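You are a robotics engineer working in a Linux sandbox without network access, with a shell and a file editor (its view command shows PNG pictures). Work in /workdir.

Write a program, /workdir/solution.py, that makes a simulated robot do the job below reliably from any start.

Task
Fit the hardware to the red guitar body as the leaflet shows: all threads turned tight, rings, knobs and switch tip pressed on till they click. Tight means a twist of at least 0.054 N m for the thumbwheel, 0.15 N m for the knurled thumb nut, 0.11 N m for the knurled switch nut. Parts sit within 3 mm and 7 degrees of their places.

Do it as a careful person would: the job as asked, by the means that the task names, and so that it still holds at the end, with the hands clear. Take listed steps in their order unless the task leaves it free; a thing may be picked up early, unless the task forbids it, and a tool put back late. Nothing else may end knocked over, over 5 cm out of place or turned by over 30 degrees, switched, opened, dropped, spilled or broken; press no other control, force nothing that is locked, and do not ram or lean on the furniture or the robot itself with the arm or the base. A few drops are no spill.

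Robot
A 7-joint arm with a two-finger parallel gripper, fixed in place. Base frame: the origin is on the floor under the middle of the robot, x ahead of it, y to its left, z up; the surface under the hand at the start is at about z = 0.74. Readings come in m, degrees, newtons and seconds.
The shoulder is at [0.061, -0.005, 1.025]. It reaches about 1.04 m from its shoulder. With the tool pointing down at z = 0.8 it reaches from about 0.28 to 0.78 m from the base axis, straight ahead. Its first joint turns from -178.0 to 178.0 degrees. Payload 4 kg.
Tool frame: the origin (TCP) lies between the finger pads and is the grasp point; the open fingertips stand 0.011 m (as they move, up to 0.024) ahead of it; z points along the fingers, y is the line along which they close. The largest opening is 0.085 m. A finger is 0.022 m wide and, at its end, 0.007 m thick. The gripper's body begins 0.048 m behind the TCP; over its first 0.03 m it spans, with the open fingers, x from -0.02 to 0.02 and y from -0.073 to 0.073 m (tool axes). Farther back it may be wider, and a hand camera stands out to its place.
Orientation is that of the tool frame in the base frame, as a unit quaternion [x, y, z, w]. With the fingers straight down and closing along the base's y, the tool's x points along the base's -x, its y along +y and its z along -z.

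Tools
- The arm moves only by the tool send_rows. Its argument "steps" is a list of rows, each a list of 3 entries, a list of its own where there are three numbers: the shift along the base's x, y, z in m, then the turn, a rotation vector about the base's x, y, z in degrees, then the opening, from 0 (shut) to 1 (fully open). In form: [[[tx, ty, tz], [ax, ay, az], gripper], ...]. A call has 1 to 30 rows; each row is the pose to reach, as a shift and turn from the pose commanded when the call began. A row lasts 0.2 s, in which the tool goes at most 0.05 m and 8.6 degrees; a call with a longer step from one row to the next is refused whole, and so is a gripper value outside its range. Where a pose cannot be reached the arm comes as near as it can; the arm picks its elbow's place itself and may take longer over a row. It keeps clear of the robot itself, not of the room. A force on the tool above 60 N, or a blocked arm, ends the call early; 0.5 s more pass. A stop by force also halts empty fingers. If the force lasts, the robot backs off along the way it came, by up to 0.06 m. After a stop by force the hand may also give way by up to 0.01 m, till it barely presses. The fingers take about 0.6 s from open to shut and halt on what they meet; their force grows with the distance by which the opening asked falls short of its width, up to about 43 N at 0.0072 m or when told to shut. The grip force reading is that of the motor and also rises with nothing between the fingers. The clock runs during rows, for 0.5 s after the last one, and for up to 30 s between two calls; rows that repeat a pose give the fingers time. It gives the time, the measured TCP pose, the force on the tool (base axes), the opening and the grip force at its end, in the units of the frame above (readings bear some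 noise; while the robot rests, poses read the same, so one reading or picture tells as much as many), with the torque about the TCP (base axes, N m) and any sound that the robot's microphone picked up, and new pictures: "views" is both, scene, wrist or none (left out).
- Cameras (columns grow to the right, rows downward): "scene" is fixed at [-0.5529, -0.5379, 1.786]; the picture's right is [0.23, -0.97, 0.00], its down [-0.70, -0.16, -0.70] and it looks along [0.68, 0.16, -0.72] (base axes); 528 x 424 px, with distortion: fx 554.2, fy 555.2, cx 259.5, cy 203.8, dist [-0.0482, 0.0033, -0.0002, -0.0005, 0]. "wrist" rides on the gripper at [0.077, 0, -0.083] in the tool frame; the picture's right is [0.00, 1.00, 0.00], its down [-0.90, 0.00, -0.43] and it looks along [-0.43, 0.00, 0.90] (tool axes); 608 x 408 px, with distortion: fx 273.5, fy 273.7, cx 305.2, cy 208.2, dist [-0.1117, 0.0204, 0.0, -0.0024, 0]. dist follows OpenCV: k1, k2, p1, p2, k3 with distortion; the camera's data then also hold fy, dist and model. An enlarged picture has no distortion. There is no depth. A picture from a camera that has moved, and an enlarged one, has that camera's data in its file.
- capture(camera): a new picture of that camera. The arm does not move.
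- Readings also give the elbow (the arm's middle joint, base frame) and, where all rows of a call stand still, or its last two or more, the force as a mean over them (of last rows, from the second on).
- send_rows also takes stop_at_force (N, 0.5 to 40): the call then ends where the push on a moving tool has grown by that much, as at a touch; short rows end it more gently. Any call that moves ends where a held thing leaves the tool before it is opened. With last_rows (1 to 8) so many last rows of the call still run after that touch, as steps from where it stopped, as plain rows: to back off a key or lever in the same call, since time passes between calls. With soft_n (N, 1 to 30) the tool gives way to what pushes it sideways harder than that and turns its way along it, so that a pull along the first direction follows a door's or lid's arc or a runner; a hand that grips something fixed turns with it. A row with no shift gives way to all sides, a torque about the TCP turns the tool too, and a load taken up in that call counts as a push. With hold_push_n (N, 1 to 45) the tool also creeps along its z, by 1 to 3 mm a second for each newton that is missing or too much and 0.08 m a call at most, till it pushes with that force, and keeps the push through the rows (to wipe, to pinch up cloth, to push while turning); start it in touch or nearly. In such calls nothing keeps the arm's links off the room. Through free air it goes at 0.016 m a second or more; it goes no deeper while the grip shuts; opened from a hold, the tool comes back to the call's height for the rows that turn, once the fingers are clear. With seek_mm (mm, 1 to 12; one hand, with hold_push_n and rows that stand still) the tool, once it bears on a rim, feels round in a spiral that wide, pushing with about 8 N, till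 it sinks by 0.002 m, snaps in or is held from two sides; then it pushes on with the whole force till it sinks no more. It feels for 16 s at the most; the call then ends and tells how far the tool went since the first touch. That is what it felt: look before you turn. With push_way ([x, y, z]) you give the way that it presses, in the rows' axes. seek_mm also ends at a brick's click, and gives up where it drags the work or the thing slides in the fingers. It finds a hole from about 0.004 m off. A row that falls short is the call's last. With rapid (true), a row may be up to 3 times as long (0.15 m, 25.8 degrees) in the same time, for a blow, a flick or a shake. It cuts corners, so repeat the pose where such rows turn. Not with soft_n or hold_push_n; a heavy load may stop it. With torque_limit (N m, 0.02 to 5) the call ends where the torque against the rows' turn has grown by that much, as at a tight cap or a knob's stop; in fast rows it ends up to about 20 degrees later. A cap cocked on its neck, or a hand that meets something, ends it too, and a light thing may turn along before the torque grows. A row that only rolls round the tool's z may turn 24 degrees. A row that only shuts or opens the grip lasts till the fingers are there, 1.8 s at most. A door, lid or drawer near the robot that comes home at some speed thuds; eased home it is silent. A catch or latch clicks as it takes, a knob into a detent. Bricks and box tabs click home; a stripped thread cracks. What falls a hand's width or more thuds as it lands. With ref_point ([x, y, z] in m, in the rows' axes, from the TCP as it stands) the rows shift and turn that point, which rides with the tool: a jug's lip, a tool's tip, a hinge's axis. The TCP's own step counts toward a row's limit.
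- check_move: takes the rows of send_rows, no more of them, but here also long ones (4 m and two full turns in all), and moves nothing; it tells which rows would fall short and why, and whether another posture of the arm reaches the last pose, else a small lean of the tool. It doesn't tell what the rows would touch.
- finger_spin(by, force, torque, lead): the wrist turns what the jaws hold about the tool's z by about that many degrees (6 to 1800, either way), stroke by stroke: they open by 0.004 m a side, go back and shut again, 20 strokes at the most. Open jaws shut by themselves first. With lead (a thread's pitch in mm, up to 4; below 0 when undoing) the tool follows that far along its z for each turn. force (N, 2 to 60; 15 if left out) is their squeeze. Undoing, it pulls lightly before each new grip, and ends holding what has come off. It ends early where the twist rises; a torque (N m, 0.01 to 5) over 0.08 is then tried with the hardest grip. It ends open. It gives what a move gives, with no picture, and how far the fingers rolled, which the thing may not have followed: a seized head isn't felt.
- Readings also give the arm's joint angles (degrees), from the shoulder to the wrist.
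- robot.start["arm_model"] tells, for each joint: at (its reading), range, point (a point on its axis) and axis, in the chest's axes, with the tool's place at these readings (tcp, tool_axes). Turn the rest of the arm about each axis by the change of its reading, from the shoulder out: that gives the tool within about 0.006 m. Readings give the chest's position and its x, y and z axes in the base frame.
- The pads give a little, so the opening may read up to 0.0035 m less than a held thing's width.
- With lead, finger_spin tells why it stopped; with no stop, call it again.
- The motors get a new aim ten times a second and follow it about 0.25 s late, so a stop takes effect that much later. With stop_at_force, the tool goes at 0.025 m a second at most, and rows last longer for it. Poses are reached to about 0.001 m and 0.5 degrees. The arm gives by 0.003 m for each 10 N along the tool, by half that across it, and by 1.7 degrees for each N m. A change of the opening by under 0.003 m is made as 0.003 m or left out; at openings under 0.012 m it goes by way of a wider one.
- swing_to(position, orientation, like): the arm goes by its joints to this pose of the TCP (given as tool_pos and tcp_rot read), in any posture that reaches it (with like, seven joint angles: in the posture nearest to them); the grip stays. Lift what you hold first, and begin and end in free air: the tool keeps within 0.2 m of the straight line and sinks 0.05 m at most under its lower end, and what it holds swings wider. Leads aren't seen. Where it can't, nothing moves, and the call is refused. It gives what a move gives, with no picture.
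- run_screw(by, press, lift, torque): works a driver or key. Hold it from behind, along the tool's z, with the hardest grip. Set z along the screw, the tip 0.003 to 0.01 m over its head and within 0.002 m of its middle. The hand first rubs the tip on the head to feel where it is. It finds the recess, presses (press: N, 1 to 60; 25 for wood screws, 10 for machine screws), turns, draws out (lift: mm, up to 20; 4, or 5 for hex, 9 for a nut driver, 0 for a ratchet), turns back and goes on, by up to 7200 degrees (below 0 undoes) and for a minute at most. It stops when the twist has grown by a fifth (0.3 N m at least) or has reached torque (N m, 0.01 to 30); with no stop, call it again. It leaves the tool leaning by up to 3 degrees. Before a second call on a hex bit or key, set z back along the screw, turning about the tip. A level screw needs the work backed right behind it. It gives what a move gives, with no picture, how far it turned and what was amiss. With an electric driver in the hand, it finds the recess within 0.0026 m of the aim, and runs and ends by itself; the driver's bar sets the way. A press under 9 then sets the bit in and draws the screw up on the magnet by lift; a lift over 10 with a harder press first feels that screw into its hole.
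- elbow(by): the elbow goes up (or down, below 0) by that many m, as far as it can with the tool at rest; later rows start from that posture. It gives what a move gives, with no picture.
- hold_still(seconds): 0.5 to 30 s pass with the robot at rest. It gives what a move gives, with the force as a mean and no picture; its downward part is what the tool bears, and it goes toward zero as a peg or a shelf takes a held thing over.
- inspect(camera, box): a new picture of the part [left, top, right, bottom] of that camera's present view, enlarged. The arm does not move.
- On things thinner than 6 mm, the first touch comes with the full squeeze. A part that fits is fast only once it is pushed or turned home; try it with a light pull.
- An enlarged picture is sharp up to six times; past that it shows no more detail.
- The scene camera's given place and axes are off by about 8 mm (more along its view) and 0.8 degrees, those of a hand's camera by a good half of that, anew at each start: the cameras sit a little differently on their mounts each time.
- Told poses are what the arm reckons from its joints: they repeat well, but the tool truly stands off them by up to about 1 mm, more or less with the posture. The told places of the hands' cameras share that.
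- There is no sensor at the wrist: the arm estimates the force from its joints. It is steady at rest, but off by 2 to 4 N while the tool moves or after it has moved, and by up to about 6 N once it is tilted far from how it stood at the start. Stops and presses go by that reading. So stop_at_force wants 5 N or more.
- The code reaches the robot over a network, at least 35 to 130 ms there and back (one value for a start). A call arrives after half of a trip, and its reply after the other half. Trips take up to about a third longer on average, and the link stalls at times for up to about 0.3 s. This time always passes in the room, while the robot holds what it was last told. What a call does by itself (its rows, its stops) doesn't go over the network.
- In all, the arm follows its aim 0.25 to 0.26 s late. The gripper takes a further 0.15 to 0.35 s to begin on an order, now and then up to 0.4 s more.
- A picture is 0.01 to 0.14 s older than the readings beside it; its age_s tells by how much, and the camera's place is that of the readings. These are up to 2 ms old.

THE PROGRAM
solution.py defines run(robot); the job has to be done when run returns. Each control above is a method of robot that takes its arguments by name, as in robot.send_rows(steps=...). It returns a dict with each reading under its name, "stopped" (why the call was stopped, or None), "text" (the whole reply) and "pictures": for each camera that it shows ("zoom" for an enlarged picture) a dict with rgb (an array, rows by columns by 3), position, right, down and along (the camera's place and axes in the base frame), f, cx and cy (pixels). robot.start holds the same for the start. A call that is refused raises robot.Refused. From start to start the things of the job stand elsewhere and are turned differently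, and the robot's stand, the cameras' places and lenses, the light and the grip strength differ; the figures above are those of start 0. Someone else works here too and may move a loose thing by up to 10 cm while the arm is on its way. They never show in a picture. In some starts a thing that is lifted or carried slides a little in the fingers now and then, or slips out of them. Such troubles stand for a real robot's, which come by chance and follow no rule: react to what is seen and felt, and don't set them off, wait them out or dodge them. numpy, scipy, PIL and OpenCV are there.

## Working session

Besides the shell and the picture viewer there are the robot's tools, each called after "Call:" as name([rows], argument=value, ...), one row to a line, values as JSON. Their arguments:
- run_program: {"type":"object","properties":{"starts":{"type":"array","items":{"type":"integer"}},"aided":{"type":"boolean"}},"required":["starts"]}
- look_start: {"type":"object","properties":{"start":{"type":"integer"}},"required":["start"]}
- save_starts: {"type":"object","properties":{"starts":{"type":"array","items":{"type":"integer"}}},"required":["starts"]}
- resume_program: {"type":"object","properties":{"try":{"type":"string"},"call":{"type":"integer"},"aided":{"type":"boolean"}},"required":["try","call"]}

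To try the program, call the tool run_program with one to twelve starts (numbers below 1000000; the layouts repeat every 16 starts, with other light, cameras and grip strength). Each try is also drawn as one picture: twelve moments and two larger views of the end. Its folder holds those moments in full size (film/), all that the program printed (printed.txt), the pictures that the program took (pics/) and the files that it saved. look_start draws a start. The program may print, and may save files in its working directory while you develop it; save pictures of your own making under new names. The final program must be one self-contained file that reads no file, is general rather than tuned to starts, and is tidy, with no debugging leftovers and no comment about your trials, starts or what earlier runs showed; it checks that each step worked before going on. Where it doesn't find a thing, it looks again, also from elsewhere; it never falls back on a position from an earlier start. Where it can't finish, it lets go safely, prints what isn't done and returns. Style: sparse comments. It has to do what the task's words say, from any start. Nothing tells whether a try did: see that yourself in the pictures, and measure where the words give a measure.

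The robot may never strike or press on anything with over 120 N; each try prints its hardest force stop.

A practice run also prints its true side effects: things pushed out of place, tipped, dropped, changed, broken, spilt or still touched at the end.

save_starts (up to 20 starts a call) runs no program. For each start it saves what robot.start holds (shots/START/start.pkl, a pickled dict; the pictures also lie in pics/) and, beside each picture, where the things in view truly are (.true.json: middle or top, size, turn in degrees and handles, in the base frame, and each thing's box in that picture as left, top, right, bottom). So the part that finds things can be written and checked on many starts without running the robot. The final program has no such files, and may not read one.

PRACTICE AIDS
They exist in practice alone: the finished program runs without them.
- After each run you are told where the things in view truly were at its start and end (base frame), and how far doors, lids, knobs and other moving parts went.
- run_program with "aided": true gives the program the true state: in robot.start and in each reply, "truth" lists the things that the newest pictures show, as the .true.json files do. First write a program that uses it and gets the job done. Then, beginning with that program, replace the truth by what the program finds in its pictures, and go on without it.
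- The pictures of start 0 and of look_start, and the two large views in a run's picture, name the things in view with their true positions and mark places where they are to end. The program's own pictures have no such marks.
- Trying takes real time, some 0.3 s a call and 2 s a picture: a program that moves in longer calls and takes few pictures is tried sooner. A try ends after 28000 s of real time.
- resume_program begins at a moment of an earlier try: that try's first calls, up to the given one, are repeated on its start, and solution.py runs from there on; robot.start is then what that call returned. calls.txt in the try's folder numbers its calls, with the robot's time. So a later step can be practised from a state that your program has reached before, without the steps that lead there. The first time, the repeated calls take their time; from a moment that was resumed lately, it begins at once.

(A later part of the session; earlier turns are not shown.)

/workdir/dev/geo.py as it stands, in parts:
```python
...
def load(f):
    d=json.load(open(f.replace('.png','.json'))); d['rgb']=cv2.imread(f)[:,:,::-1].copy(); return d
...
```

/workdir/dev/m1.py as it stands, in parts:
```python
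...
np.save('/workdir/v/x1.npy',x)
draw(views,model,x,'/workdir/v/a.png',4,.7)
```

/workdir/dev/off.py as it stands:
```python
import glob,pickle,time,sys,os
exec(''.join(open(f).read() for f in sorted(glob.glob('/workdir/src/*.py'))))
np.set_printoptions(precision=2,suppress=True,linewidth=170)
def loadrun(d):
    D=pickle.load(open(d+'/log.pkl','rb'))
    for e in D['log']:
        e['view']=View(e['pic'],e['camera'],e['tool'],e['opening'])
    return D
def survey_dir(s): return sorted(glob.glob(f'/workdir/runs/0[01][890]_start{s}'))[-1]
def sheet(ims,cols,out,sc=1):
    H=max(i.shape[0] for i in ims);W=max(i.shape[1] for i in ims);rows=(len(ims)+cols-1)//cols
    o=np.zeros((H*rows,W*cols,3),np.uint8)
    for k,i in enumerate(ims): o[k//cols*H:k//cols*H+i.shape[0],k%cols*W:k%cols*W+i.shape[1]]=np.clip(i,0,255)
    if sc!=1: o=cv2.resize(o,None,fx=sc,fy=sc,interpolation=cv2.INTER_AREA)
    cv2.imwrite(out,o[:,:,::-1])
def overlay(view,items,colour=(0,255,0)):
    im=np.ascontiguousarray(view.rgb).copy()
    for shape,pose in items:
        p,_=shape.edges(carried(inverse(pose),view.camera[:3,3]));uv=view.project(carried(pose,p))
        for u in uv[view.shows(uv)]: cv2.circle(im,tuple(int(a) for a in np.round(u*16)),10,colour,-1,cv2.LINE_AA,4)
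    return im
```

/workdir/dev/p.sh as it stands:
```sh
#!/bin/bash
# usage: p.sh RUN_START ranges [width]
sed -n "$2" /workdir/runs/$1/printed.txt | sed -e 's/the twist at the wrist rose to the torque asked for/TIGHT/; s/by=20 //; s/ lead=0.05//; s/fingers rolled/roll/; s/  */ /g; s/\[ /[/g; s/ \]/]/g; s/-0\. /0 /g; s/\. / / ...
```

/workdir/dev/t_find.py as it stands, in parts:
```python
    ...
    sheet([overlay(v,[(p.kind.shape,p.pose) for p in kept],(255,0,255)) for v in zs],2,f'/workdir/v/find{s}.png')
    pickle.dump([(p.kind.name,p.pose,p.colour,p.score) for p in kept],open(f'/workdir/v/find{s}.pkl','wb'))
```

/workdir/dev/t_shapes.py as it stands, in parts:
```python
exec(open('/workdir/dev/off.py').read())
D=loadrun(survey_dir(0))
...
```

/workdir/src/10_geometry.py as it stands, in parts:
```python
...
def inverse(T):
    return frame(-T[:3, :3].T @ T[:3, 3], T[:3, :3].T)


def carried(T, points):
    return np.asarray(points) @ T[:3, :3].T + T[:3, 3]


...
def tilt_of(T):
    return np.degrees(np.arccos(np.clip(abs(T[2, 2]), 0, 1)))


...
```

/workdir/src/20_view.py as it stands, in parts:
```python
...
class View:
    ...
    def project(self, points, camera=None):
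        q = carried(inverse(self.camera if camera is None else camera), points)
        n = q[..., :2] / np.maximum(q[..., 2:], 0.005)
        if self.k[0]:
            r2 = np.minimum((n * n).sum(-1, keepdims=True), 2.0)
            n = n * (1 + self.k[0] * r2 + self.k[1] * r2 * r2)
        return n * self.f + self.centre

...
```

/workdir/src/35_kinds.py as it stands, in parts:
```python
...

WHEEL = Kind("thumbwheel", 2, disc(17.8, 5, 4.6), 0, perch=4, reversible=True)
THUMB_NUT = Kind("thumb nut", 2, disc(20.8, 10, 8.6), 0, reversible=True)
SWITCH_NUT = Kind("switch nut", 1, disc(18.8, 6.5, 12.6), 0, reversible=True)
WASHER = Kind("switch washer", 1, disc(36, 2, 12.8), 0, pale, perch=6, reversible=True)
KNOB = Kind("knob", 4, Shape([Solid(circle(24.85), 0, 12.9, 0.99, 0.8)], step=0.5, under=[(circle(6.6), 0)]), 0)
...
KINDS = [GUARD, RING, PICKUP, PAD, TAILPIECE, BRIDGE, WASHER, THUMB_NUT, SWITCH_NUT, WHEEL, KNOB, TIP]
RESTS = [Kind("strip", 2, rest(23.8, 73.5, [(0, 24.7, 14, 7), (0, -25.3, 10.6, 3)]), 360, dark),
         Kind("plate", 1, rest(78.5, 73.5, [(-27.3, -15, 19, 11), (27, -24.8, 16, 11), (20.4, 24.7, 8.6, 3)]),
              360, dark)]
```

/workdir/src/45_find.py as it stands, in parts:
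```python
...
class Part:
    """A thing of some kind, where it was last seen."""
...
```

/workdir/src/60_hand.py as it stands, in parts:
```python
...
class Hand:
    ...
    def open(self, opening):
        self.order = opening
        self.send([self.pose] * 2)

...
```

```bash
cd /workdir && cat > dev/t_near.py <<'EOF'
exec(open('/workdir/dev/off.py').read())
K={k.name:k for k in KINDS+RESTS}
ims=[]
for s,name in ((4,'switch washer'),(11,'switch washer'),(6,'thumbwheel')):
    D=loadrun(survey_dir(s));body=D['body'];zs=[e['view'] for e in D['log'] if e['tag']=='zone']
    parts=[Part(K[n],P) for n,P,c,sc in pickle.load(open(f'/workdir/v/find{s}.pkl','rb'))]
    t=[t for t in D['truth'] if t['name']==name];t=max(t,key=lambda t:t['tilt']);c=np.array(t['centre'])
    print(s,[(u['name'],(carried(inverse(body),u['centre'])*1e3).round(1).tolist(),u['tilt']) for u in D['truth'] if np.linalg.norm(np.subtract(u['centre'],c))<.07])
    print('  ',[(p.kind.name,(carried(inverse(body),p.middle)*1e3).round(1).tolist(),round(tilt_of(p.pose))) for p in parts if np.linalg.norm(p.middle-c)<.07])
    v=min(zs,key=lambda v:np.linalg.norm(v.project(c)-v.size/2));u=v.project(c).astype(int)
    for im in (v.rgb,overlay(v,[(p.kind.shape,p.pose) for p in parts],(255,0,255))):
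        im=np.pad(im,((150,150),(150,150),(0,0)));ims.append(cv2.resize(im[u[1]+20:u[1]+280,u[0]+20:u[0]+280],None,fx=1.5,fy=1.5,interpolation=cv2.INTER_CUBIC))
sheet(ims[::2]+ims[1::2],3,'/workdir/v/a.png')
EOF
python3 dev/t_near.py
```

```text
4 [('switch washer', [339.5, 33.0, -39.0], 11), ('pickup ring', [363.6, -16.0, -40.0], 1)]
   [('switch washer', [338.7, 32.1, -44.7], 0), ('ring', [363.2, -16.6, -43.0], 0), ('plate', [347.2, 30.6, -38.6], 0)]
11 [('switch washer', [295.3, 25.5, -36.0], 1), ('pickup ring', [262.7, 36.7, -41.0], 1)]
   [('switch washer', [296.2, 25.0, -36.6], 0), ('ring', [263.9, 36.0, -42.5], 0), ('plate', [348.5, 29.7, -38.5], 0)]
6 [('pickup ring', [-413.1, -42.4, -41.0], 2), ('thumbwheel', [-351.6, -45.8, -34.0], 0), ('thumbwheel', [-403.9, -30.3, -37.0], 33)]
   [('ring', [-413.5, -42.2, -42.7], 0), ('thumbwheel', [-351.2, -46.2, -35.5], 0), ('strip', [-351.2, -20.7, -39.1], 0), ('strip', [-401.1, -20.7, -39.1], 0)]
```

View /workdir/v/a.png

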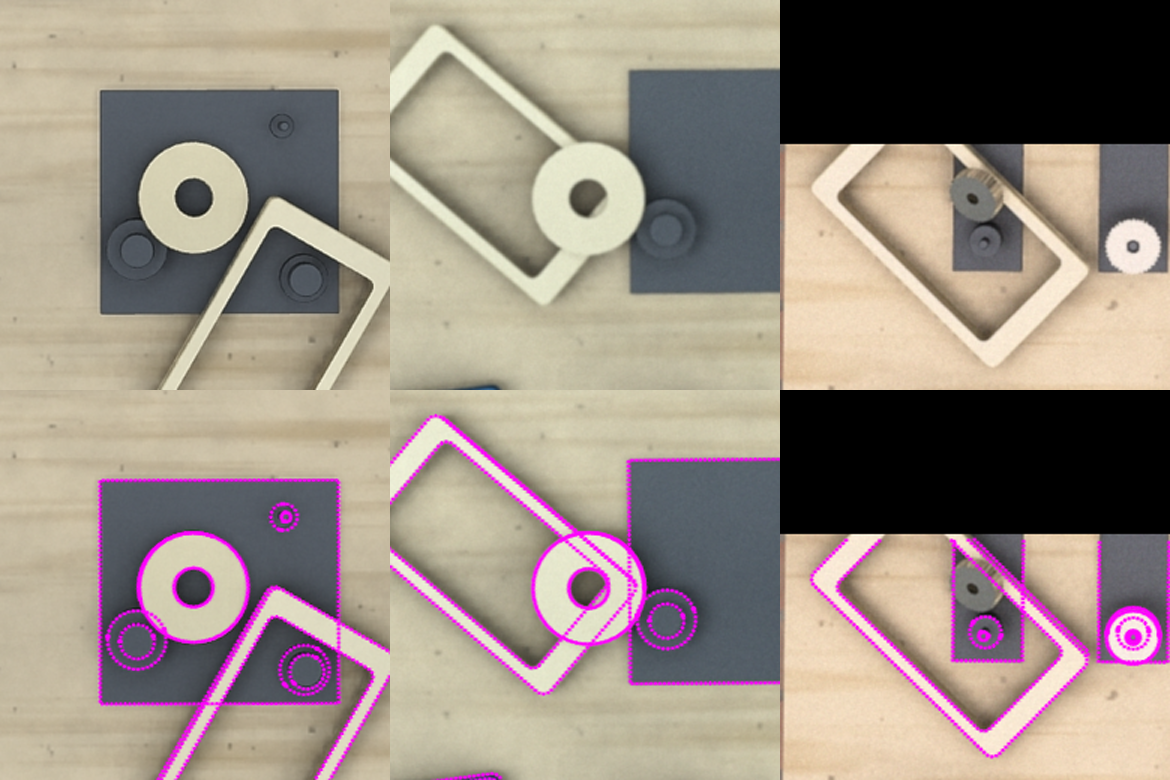

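```bash
cd /workdir
dev/p.sh 022_start6 '6,12p;30,56p;84,104p' 210; grep -n "" runs/022_start6/calls.txt | sed -n '104,116p' | cut -c1-200
```

```text
===== thumbwheel (-89, 37)
 suspect n=16 top=0.87 score=0.84 at [-404 -29.8 -37] z.up=0.84
 [36] hunt [-404.4 -29.3 0] found [('thumbwheel', '[-403.1 -28.8 6.9] rot[38.6 16.3 -129.7]', 0.84)]
 [36] scan [-360 -90 0] found [('thumbwheel', '[-403.1 -28.8 6.9] rot[38.6 16.3 -129.7]', 0.84)]
 [38] watch [-351 -45.7 8.1] rot[0 0 119.6] sup 0.90
 [40] watch [-351 -45.6 8.2] rot[0 0 109.7] sup 0.98
 [42] watch [-351.2 -45.6 8.2] rot[0 0 106.1] sup 0.85
===== thumbwheel (-89, -37)
 #95 send p[-422 -67 11.4] F[-0.3 0.1 0.6] w28.9 j7=-102 {'out of reach, approached as far as the arm can': "row 16 (row 16: the arm would meet the robot's body; short by 0.012 m and 2.0 degrees)"}
 [96] watch [-402.5 -28.5 6.9] rot[38.4 16.1 -129.9] sup 0.82
 [99] watch [-401.6 -28.7 2.8] rot[34.7 8.5 -148.9] sup 0.56
 [99] approach FAILED sup [0.46, 0.56]
Setback: the thumbwheel cannot be gripped where it seems to lie.
 suspect n=19 top=0.88 score=0.84 at [-403 -29.1 -37.1] z.up=0.81
 [110] hunt [-402.7 -29.4 0] found [('thumbwheel', '[-402 -28 6.9] rot[40.7 18.9 -124.9]', 0.84)]
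 [110] scan [-402.5 -29.2 0] found [('thumbwheel', '[-402 -28 6.9] rot[40.7 18.9 -124.9]', 0.84)]
 #111 send p[-424.7 -65.9 19.1] F[-0.9 -0.1 0.5] w28.9 j7=66 {'out of reach, approached as far as the arm can': "row 14 (row 14: the arm would meet the robot's body; short by 0.009 m and 7.0 degrees)"}
 [112] watch [-402.3 -28.3 6.6] rot[41 18.6 -126] sup 0.87
 #113 send p[-428 -67.6 14] F[-1.7 0.6 1.9] w28.9 j7=1 {'out of reach, approached as far as the arm can': "row 11 (row 11: the arm would meet the robot's body; short by 0.0 m and 3.0 degrees)"}
 [113] approach FAILED sup [0.4, 0.87]
Setback: the robot refused a move: row 1 steps farther than a row can; nothing moved.
 #115 send p[-427.9 -69.1 15.2] F[-1.5 0.3 0] w36.6 j7=1 {'out of reach, approached as far as the arm can': "row 1 (row 1: the arm would meet the robot's body; short by 0.009 m and 0.0 degrees)"}
 #116 send p[-428.8 -69.1 13.8] F[-2 1.5 0.7] w28.9 j7=-18 {'out of reach, approached as far as the arm can': "row 5 (row 5: the arm would meet the robot's body; short by 0.001 m and 10.0 degrees)"}
 [117] watch [-401.7 -28.2 6.4] rot[40.7 17.8 -127.6] sup 0.90
 #118 send p[-428.9 -69.4 14] F[-1.8 1.1 1.4] w28.9 j7=-19 row 3: the arm was blocked (arm near the robot's body) {'out of reach, approached as far as the arm can': "row 3 (row 3: the arm would meet the robot's
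 [118] approach FAILED sup [0.4, 0.9]
Setback: the arm was held up on its way (stopped in row 3: the arm was blocked (arm near the robot's body); the commanded pose is now the measured one).
 #120 send p[-429.9 -70.1 15] F[-1.9 1.2 1.5] w36.6 j7=-19 {'out of reach, approached as far as the arm can': "row 1 (row 1: the arm would meet the robot's body; short by 0.006 m and 0.0 degrees)"}
 #121 send p[-430 -70.3 14.7] F[-1.8 0.6 0.3] w28.9 j7=-21 {'out of reach, approached as far as the arm can': "row 2 (row 2: the arm would meet the robot's body; short by 0.001 m and 5.0 degrees)"}
 [122] watch [-402.2 -28.1 6.5] rot[40.2 18.8 -124.8] sup 0.90
 #123 send p[-430 -70.4 14.9] F[-1.9 0.6 0.3] w28.9 j7=-21 row 2: the arm was blocked (arm near the robot's body) {'out of reach, approached as far as the arm can': "row 2 (row 2: the arm would meet the robot's
 [123] approach FAILED sup [0.36, 0.9]
Setback: the arm was held up on its way (stopped in row 2: the arm was blocked (arm near the robot's body); the commanded pose is now the measured one).
 #125 send p[-430.5 -71.4 16] F[-2 0.1 1] w36.6 j7=-20 {'out of reach, approached as far as the arm can': "row 1 (row 1: the arm would meet the robot's body; short by 0.006 m and 0.0 degrees)"}
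 [149] watch [-402.5 -28.1 6.8] rot[40.4 19.3 -123.9] sup 0.93
 #150 send p[-429.7 -71.3 16.2] F[-1.2 0.1 1.7] w28.9 j7=1 {'out of reach, approached as far as the arm can': "row 2 (row 2: the arm would meet the robot's body; short by 0.001 m and 7.0 degrees)"}
 [151] watch [-402.4 -28 6.7] rot[40.7 19.9 -122.6] sup 0.92
 #152 send p[-429.7 -71.3 16.2] F[-1.2 0.2 1.7] w28.9 j7=1 {'out of reach, approached as far as the arm can': "row 2 (row 2: the arm would meet the robot's body; short by 0.001 m and 7.0 degrees)"}
 [153] watch [-402.5 -28 6.8] rot[41 20.3 -122] sup 0.92
 [153] approach thumbwheel final=False cost=11.9 tilt=57 width=18 open=29 held=[-9.3 -0.2 25.8]
 #154 send p[-426.9 -64.5 4.2] F[-1.7 1.1 1.2] w28.9 j7=-72 {'out of reach, approached as far as the arm can': "row 10 (row 10: the arm would meet the robot's body; short by 0.002 m and 8.0 degrees)"}
 #155 stop8 p[-417.6 -48.4 -9.6] F[-2.9 -0.2 0.8] w28.9 j7=-96 {'out of reach, approached as far as the arm can': "row 9 (row 9: the arm would meet the robot's body; short by 0.003 m and 3.0 degrees)"}
 #156 send p[-417.7 -49.2 -8.1] F[-2.6 -0.5 0.6] w28.9 j7=-97 {'out of reach, approached as far as the arm can': "row 1 (row 1: the arm would meet the robot's body; short by 0.019 m and 0.0 degrees)"}
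 [156] grasp FAILED sup [0.36, 0.92]
Setback: the thumbwheel has something in the fingers' way.
 #158 send p[-417.9 -49.1 -9.2] F[-2.1 0.6 0.9] w36.6 j7=-97 {'out of reach, approached as far as the arm can': "row 1 (row 1: the arm would meet the robot's body; short by 0.01 m and 0.0 degrees)"}
 suspect n=19 top=0.90 score=0.84 at [-402.8 -29.1 -37.3] z.up=0.81
 [167] hunt [-402.7 -29 0] found [('thumbwheel', '[-401.8 -28 6.7] rot[40.2 18.9 -124.6]', 0.84)]
 [167] scan [-403.4 -29.2 0] found [('thumbwheel', '[-401.8 -28 6.7] rot[40.2 18.9 -124.6]', 0.84)]
 #169 send p[-423.5 -68.3 15.1] F[-0.8 1.2 1.6] w29.2 j7=-94 {'out of reach, approached as far as the arm can': "row 3 (row 3: the arm would meet the robot's body; short by 0.003 m and 5.0 degrees)"}
 [170] watch [-402.2 -28.2 6.6] rot[40 18.8 -124.6] sup 0.89
 #171 send p[-423.8 -67.8 15] F[-1.2 0.5 0.9] w29.2 j7=-71 {'out of reach, approached as far as the arm can': "row 5 (row 5: the arm would meet the robot's body; short by 0.0 m and 7.0 degrees)"}
 [171] approach FAILED sup [0.48, 0.89]
Setback: the robot refused a move: row 1 steps farther than a row can; nothing moved.
 #173 send p[-425.2 -69.4 16.2] F[-1 0.4 1.1] w37.4 j7=-70 {'out of reach, approached as far as the arm can': "row 1 (row 1: the arm would meet the robot's body; short by 0.006 m and 0.0 degrees)"}
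104:104 271.5 s inspect
105:105 274.3 s send_rows
106:106 274.4 s inspect
107:107 278.9 s send_rows
108:108 279.0 s inspect
109:109 283.5 s send_rows
110:110 283.6 s inspect
111:111 288.9 s send_rows
112:112 289.0 s inspect
113:113 292.4 s send_rows
114:114 293.6 s send_rows
115:115 294.4 s send_rows
116:116 296.5 s send_rows
```

```bash
cd /workdir && wc -l src/*.py && ls
```

```text
  136 src/10_geometry.py
   97 src/20_view.py
   97 src/30_shapes.py
  105 src/35_kinds.py
  173 src/40_fit.py
  119 src/45_find.py
  126 src/47_hunt.py
   91 src/50_room.py
  177 src/60_hand.py
  114 src/70_grips.py
  202 src/80_bench.py
  134 src/85_handling.py
  259 src/87_fitting.py
   17 src/90_run.py
 1847 total
dev
mk.sh
pics
runs
shots
solution.py
src
start0
v
```

```bash
cd /workdir && cat src/60_hand.py src/70_grips.py
```

```text
# ---------------------------------------------------------------- the arm

FULL_OPENING = 0.085
ARM_GIVE = 0.0003


class Hand:
    """Moves the tool and takes pictures with its camera."""

    def __init__(self, robot):
        self.robot, self.reply = robot, robot.start
        self.order = robot.start["grip_width"]
        self.mount = NOMINAL_MOUNT
        self.lens = robot.start["pictures"]["wrist"]
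        self.offsets = []
        self.clicked = False
        model = robot.start["arm_model"]
        shoulder, elbow, wrist = (np.array(model["point"][i]) for i in (1, 3, 5))
        self.shoulder = np.r_[model["point"][0][:2], shoulder[2]] + robot.start["chest position"]
        self.links = [np.linalg.norm(v) for v in (elbow - shoulder, wrist - elbow, model["tcp"] - wrist)]

    @property
    def pose(self):
        return frame(self.reply["tool_pos"], Rotation.from_quat(self.reply["tcp_rot"]).as_matrix())

    @property
    def width(self):
        return self.reply["grip_width"]

    def bearing(self, p):
        return heading(p - self.shoulder)

    def wrist(self, T):
        return T[:3, 3] - self.links[2] * T[:3, 2] - self.shoulder

    def joints(self, T):
        """Joint angles for a pose with the elbow up, or None where it is out of comfortable reach."""
        upper, fore, _ = self.links
        w = self.wrist(T)
        d = np.linalg.norm(w)
        if not 0.27 < d < upper + fore - 0.008 or np.hypot(w[0], w[1]) < 0.17:
            return None
        bend = np.degrees(np.arccos((d * d - upper ** 2 - fore ** 2) / (2 * upper * fore)))
        raised = np.degrees(np.arccos(w[2] / d) - np.arccos((d * d + upper ** 2 - fore ** 2) / (2 * d * upper)))
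        R = ((about(2, heading(w)) @ about(1, raised + bend)).T @ T @ about(2, 180))[:3, :3]
        roll, pitch, spin = heading(R[:, 2]), np.degrees(np.arccos(R[2, 2])), heading(R[2] * (-1, 1, 1))
        if abs(roll) > 130 or not 12 < pitch < 111 or abs(spin) > 155:
            return None
        return [heading(w), raised, 0.0, bend, -roll, pitch, -spin]

    def within_reach(self, T):
        """The pose, drawn toward the shoulder if need be."""
        w = self.wrist(T)
        room = np.sqrt(max((sum(self.links[:2]) - 0.007) ** 2 - w[2] ** 2, 0.01))
        excess = max(0.0, np.hypot(w[0], w[1]) - room)
        return frame(-excess * unit(w * (1, 1, 0))) @ T

    def ask(self, control, **arguments):
        try:
            self.reply = getattr(self.robot, control)(**arguments)
        except self.robot.Refused as refusal:
            raise Setback(f"the robot refused a move: {refusal}") from None
        self.clicked |= "snap" in str(self.reply.get("heard"))
        return self.reply["stopped"]

    def send(self, poses, openings=None, **options):
        now = self.pose
        grips = np.clip(np.divide(openings or [self.order] * len(poses), FULL_OPENING), 0, 1)
        rows = [[(T[:3, 3] - now[:3, 3]).tolist(), np.degrees(rotvec(T @ inverse(now))).tolist(), float(grip)]
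                for T, grip in zip(poses, grips)]
        return self.ask("send_rows", steps=rows, **options)

    def line(self, goal, step=0.03, rest=1, **options):
        """Goes straight to a nearby pose."""
        now = self.pose
        shift, turn = goal[:3, 3] - now[:3, 3], rotvec(goal @ inverse(now))
        n = int(min(30 - rest, 1 + max(np.linalg.norm(shift) / step, np.degrees(np.linalg.norm(turn)) / 8)))
        poses = [frame(now[:3, 3] + shift * s, rotation(turn * s) @ now[:3, :3]) for s in np.arange(1, n + 1) / n]
        return self.send(poses + poses[-1:] * rest, **options)

    def settle(self, goal):
        """Goes to a nearby pose and makes up for what the arm falls short of it."""
        self.line(goal, 0.01, rest=3)
        if apart(self.pose, goal) > 0.0002 or np.linalg.norm(rotvec(goal @ inverse(self.pose))) > 0.004:
            self.line(goal, rest=3)

    def unload(self):
        """Takes back what the arm has given under a push."""
        push = self.reply["wrist_force"][2]
        if push > 3.5:
            self.send([lifted(self.pose, (push - 1.5) * ARM_GIVE)] * 2)

    def lower(self, goal, force=7):
        """Creeps down to a pose till something is touched; tells how far above it the tool is."""
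        self.line(goal, 0.001, stop_at_force=force)
        self.unload()
        return self.pose[2, 3] - goal[2, 3]

    def push(self, force, **options):
        self.send([self.pose] * 10, hold_push_n=force, push_way=[0, 0, -1], **options)
        self.unload()

    def roll(self, poses, opening, **options):
        """Sets the fingers at the first pose, then goes through the others."""
        openings, self.order = [self.order] + [opening] * (len(poses) + 1), opening
        return self.send(poses[:1] + poses + poses[-1:], openings, **options)

    def unwound(self, T):
        """Position, lean and yaw of a pose, the yaw counted the way the wrist can turn."""
        lean = arc(-UP, T[:3, 2])
        bearing = self.bearing(T[:3, 3])
        yaw = bearing + wrapped(heading(rotation(-lean) @ T[:3, 0]) - bearing)
        return np.r_[T[:3, 3], np.degrees(lean[:2]), yaw]

    def path(self, waypoints):
        """Poses a row apart from the first waypoint to the last."""
        states = [self.unwound(T) for T in waypoints]
        poses = [waypoints[0]]
        for a, b in zip(states, states[1:]):
            turn = np.linalg.norm(b[3:5] - a[3:5]) + abs(b[5] - a[5])
            n = int(1 + max(np.linalg.norm(b[:3] - a[:3]) / 0.025, turn / 7.5))
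            for s in np.linspace(a, b, n + 1)[1:]:
                lean = rotation(np.radians([s[3], s[4], 0]))
                poses.append(self.within_reach(frame(s[:3], lean @ pointing(s[:3], s[5])[:3, :3])))
        return poses[:-1] + waypoints[-1:]

    def follow(self, waypoints):
        """Goes through free air by way of the given poses."""
        poses = [self.pose]
        for T in waypoints:
            poses += self.path([poses[-1], T])[1:]
        for i in range(1, len(poses), 22):
            rows = poses[i:i + 22]
            if self.send(rows) or apart(self.pose, rows[-1]) > 0.015:
                raise Setback(f"the arm was held up on its way ({self.reply['stopped']})")

    def swing(self, T):
        """Goes to a pose by the joints, ending with the elbow up."""
        self.ask("swing_to", position=T[:3, 3].tolist(), like=[float(a) for a in self.joints(T)],
                 orientation=Rotation.from_matrix(T[:3, :3]).as_quat().tolist())

    def open(self, opening):
        self.order = opening
        self.send([self.pose] * 2)

    def wrap(self, picture):
        camera = told_pose(picture)
        tool = camera @ inverse(NOMINAL_MOUNT)
        self.offsets.append(tool[:3, 3] - self.reply["tool_pos"])
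        tool[:3, 3] = self.reply["tool_pos"] + (self.offsets[-1] - np.mean(self.offsets, 0)) / 2
        return View(picture, tool @ self.mount, tool, self.width)

    def zoom(self, centre, half):
        """The enlarged picture round a pixel of the hand camera."""
        size = np.array(self.lens["rgb"].shape[1::-1])
        half = np.clip(half, size / 12, size / 2)
        centre = np.clip(centre, half, size - half)
        corners = np.r_[centre - half, centre + half].round()
        return self.robot.inspect(camera="wrist", box=[int(c) for c in corners])["pictures"]["zoom"]

    def look(self, points):
        """A view that takes in the given points."""
        uv = View(self.lens, self.pose @ self.mount).project(np.asarray(points))
        return self.wrap(self.zoom((uv.min(0) + uv.max(0)) / 2, np.ptp(uv, axis=0) / 2))

    def aimed(self, target, distance, yaw, lean):
        """A pose whose camera faces the target, leaning or turned otherwise where the reach asks for it."""
        outward = wrapped(self.bearing(target) - yaw)
        changes = sorted(product(np.linspace(0, 1, 5), range(-30, 56, 5)), key=lambda c: abs(c[1]) + 30 * c[0])
        for share, more in changes:
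            T = pointing((0, 0, 0), yaw + share * outward, np.clip(lean + more, -25, 55))
            camera = T @ self.mount
            T[:3, 3] = target - distance * camera[:3, 2] - camera[:3, 3]
            if self.joints(T):
                return T
        raise Setback("the camera cannot be brought there")


# ---------------------------------------------------------------- grips

class Hold:
    """Two opposite faces to pinch (mm): their distance, top, and how far down the pads should and must reach.

    From a final hold the part can be fitted, with the fingers up to slant degrees off its axis.
    """

    def __init__(self, width, top, bite, least, way=None, at=(0, 0), final=True, slant=0):
        self.width, self.top, self.bite, self.least = np.multiply([width, top, bite, least], MM)
        self.way, self.at, self.final, self.slant = way, np.r_[at, 0] * MM, final, slant


def spread_along(width, top, bite, least, offset):
    return [Hold(width, top, bite, least, 0, (0, y), final=False) for y in (0, -offset, offset)]


HOLDS = {
    WHEEL: [Hold(18, 5, 5.5, 2.8)],
    THUMB_NUT: [Hold(21, 10, 7.5, 4)],
    SWITCH_NUT: [Hold(19, 6.5, 5.5, 3.5)],
    WASHER: [Hold(36, 2, 6, 1.4, slant=40)],
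    KNOB: [Hold(25, 13, 10.5, 6)],
    TIP: [Hold(9.2, 13.6, 10, 7)],
    PAD: [Hold(37.5, 8, 6, 5, 0), Hold(69.5, 8, 6.5, 5, 90, final=False)] + spread_along(37.5, 8, 7, 5, 18),
    PICKUP: [Hold(38, 21.5, 8.2, 7, 0), Hold(70, 21.5, 16, 8, 90, final=False)] + spread_along(38, 21.5, 16, 8, 15),
    RING: [Hold(48, 7, 5.5, 4.5, 0)] + spread_along(48, 7, 6, 3, 24)
    + [Hold(8.3, 7, 6, 3, 90, (0, y), final=False) for y in (-39.7, 39.7)],
    TAILPIECE: [Hold(18.4, 14.5, 12.5, 10, 0), Hold(58.2, 14.5, 6, 5, 90, final=False)]
    + spread_along(18.4, 14.5, 13, 9, 16),
    BRIDGE: [Hold(12, 10, 8, 5, 0)] + spread_along(12, 10, 9, 5, 24),
    GUARD: [Hold(45.5, 2.5, 6, 1.8, 80, (22, -0.8), slant=40), Hold(45.5, 2.5, 6, 1.8, 85, (0, 2), final=False),
            Hold(41, 2.5, 6, 1.8, 85, (-20, 4), final=False)],
}
LYING_TIP = [Hold(9.2, 9, 8.5, 7, 90, (1, 0), slant=38), Hold(9.2, 9, 8.5, 7, 90, (-1, 0), final=False),
             Hold(17, 9, 8.5, 7, 0, final=False)]
LEANS = (0, 10, 20, 30, 38, 46, 54, 60, 64, -15, -30)
Grip = namedtuple("Grip", "tool held width opening bite cost final")


def holds_of(part):
    kind, lies = part.kind, posture(part.pose)
    if lies == 0:
        return HOLDS[kind]
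    if lies == 1 and kind is TIP:
        return LYING_TIP
    width, length, height = kind.width / MM, kind.length / MM, kind.height / MM
    if lies == 2:
        return [Hold(length, height, height - 1.5, height / 2, 90 if kind.period else None, final=False)]
    x = np.clip(12 - height / 2, 1, height / 2 + 3)
    return [Hold(length, width, min(width - 1.5, width / 2 + 10), width / 2 + 2.5, 90, (at, 0), final=False)
            for at in (x, -x)]


def regrips(kind, held, width):
    """How often a part so held must be laid down and taken again, a quarter turn each time."""
    points = np.vstack(hand_points(round(width, 3)))
    for count, lying in enumerate(kind.preferred):
        tool = lying @ inverse(held)
        if tool[2, 2] < -0.42 and carried(tool, points)[:, 2].min() > -0.0045:
            return count + 1
    return 3


def pinch(base, hold, yaw, lean, roll):
    """The tool pose that puts the pads' lowest corners as far down the hold as they should go."""
    T = pointing((0, 0, 0), yaw, lean)
    slope = np.tan(np.radians(abs(lean) + 0.01))
    side = np.copysign(1, lean)
    corner = carried(T, [-0.011 * side, 0, fingertip(hold.width)])
    back = side * min(0.011 * np.cos(np.radians(lean)), 0.0015 * (1 / slope - slope))
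    ahead = about(2, yaw)[:3, 0]
    T[:3, 3] = -corner - back * ahead
    return base @ frame(hold.at + UP * (hold.top - hold.bite), rotation(ahead * np.radians(roll))) @ T


def grips(part, relief, hand, awkward=False):
    """The ways to take hold of a part where it lies, the best first; awkward ones turn it as the jaws close."""
    kind, down = part.kind, about(0, 180)
    base = part.pose @ inverse(kind.postures[posture(part.pose)])
    outward = hand.bearing(part.middle)
    found = []
    for hold in holds_of(part):
        if hold.way is None:
            yaws, skews, rolls = outward - heading(base[:3, 0]) + np.arange(-150, 151, 3 if awkward else 10), [0], [0, 11]
        else:
            yaws, skews, rolls = (hold.way + 90, hold.way - 90), [0, 13, 25, 35], [0, 11, 22, 33]
        skews = {sign * a for a in skews for sign in (-1, 1)} if awkward else [0]
        rolls = {sign * a for a in rolls for sign in (-1, 1)} if awkward and hold.top > hold.width / 3 else [0]
        for yaw, skew, lean, roll in product(yaws, skews, LEANS, rolls):
            span = hold.width / np.cos(np.radians(skew)) + 0.022 * np.tan(np.radians(abs(skew)))
            span += hold.top * np.sin(np.radians(abs(roll)))
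            tool = pinch(base, hold, yaw + skew, lean, roll)
            if (span > FULL_OPENING - 0.005 or tilt_of(tool) > 65 or abs(tool[2, 1]) > (0.55 if awkward else 0.3)
                    or not hand.joints(lifted(tool, 0.01))):
                continue
            for gap, margin, penalty in ((0.011, 3, 0), (0.008, 2, 1), (0.005, 1, 3)):
                opening = min(span + gap, FULL_OPENING)
                rise = max(0.0, relief.intrusion(tool, (hold.width, opening), margin) + 0.0004)
                if hold.bite - rise >= hold.least and relief.gap(tool, opening) > (4 * margin - 2) * MM:
                    cost = (penalty + 2 * rise / hold.bite + tilt_of(tool) / 20 + 8 * abs(tool[2, 1])
                            + (abs(skew) + abs(roll) / 2) / 6 + np.linalg.norm(hold.at) * 40
                            + abs(wrapped(heading(tool[:3, 0]) - outward)) / 120)
                    held = inverse(lifted(pinch(base, hold, yaw, lean, 0), rise)) @ part.pose
                    held = down @ kind.plain(down @ held)
                    final = hold.final and not (skew or roll) and -held[2, 2] > np.cos(np.radians(hold.slant + 0.5))
                    cost += 0 if final else 7 * regrips(kind, held, hold.width)
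                    found.append(Grip(lifted(tool, rise), held, hold.width, opening, hold.bite - rise, cost, final))
                    break
    if found or awkward:
        return sorted(found, key=lambda grip: grip.cost)
    return grips(part, relief, hand, awkward=True)
```

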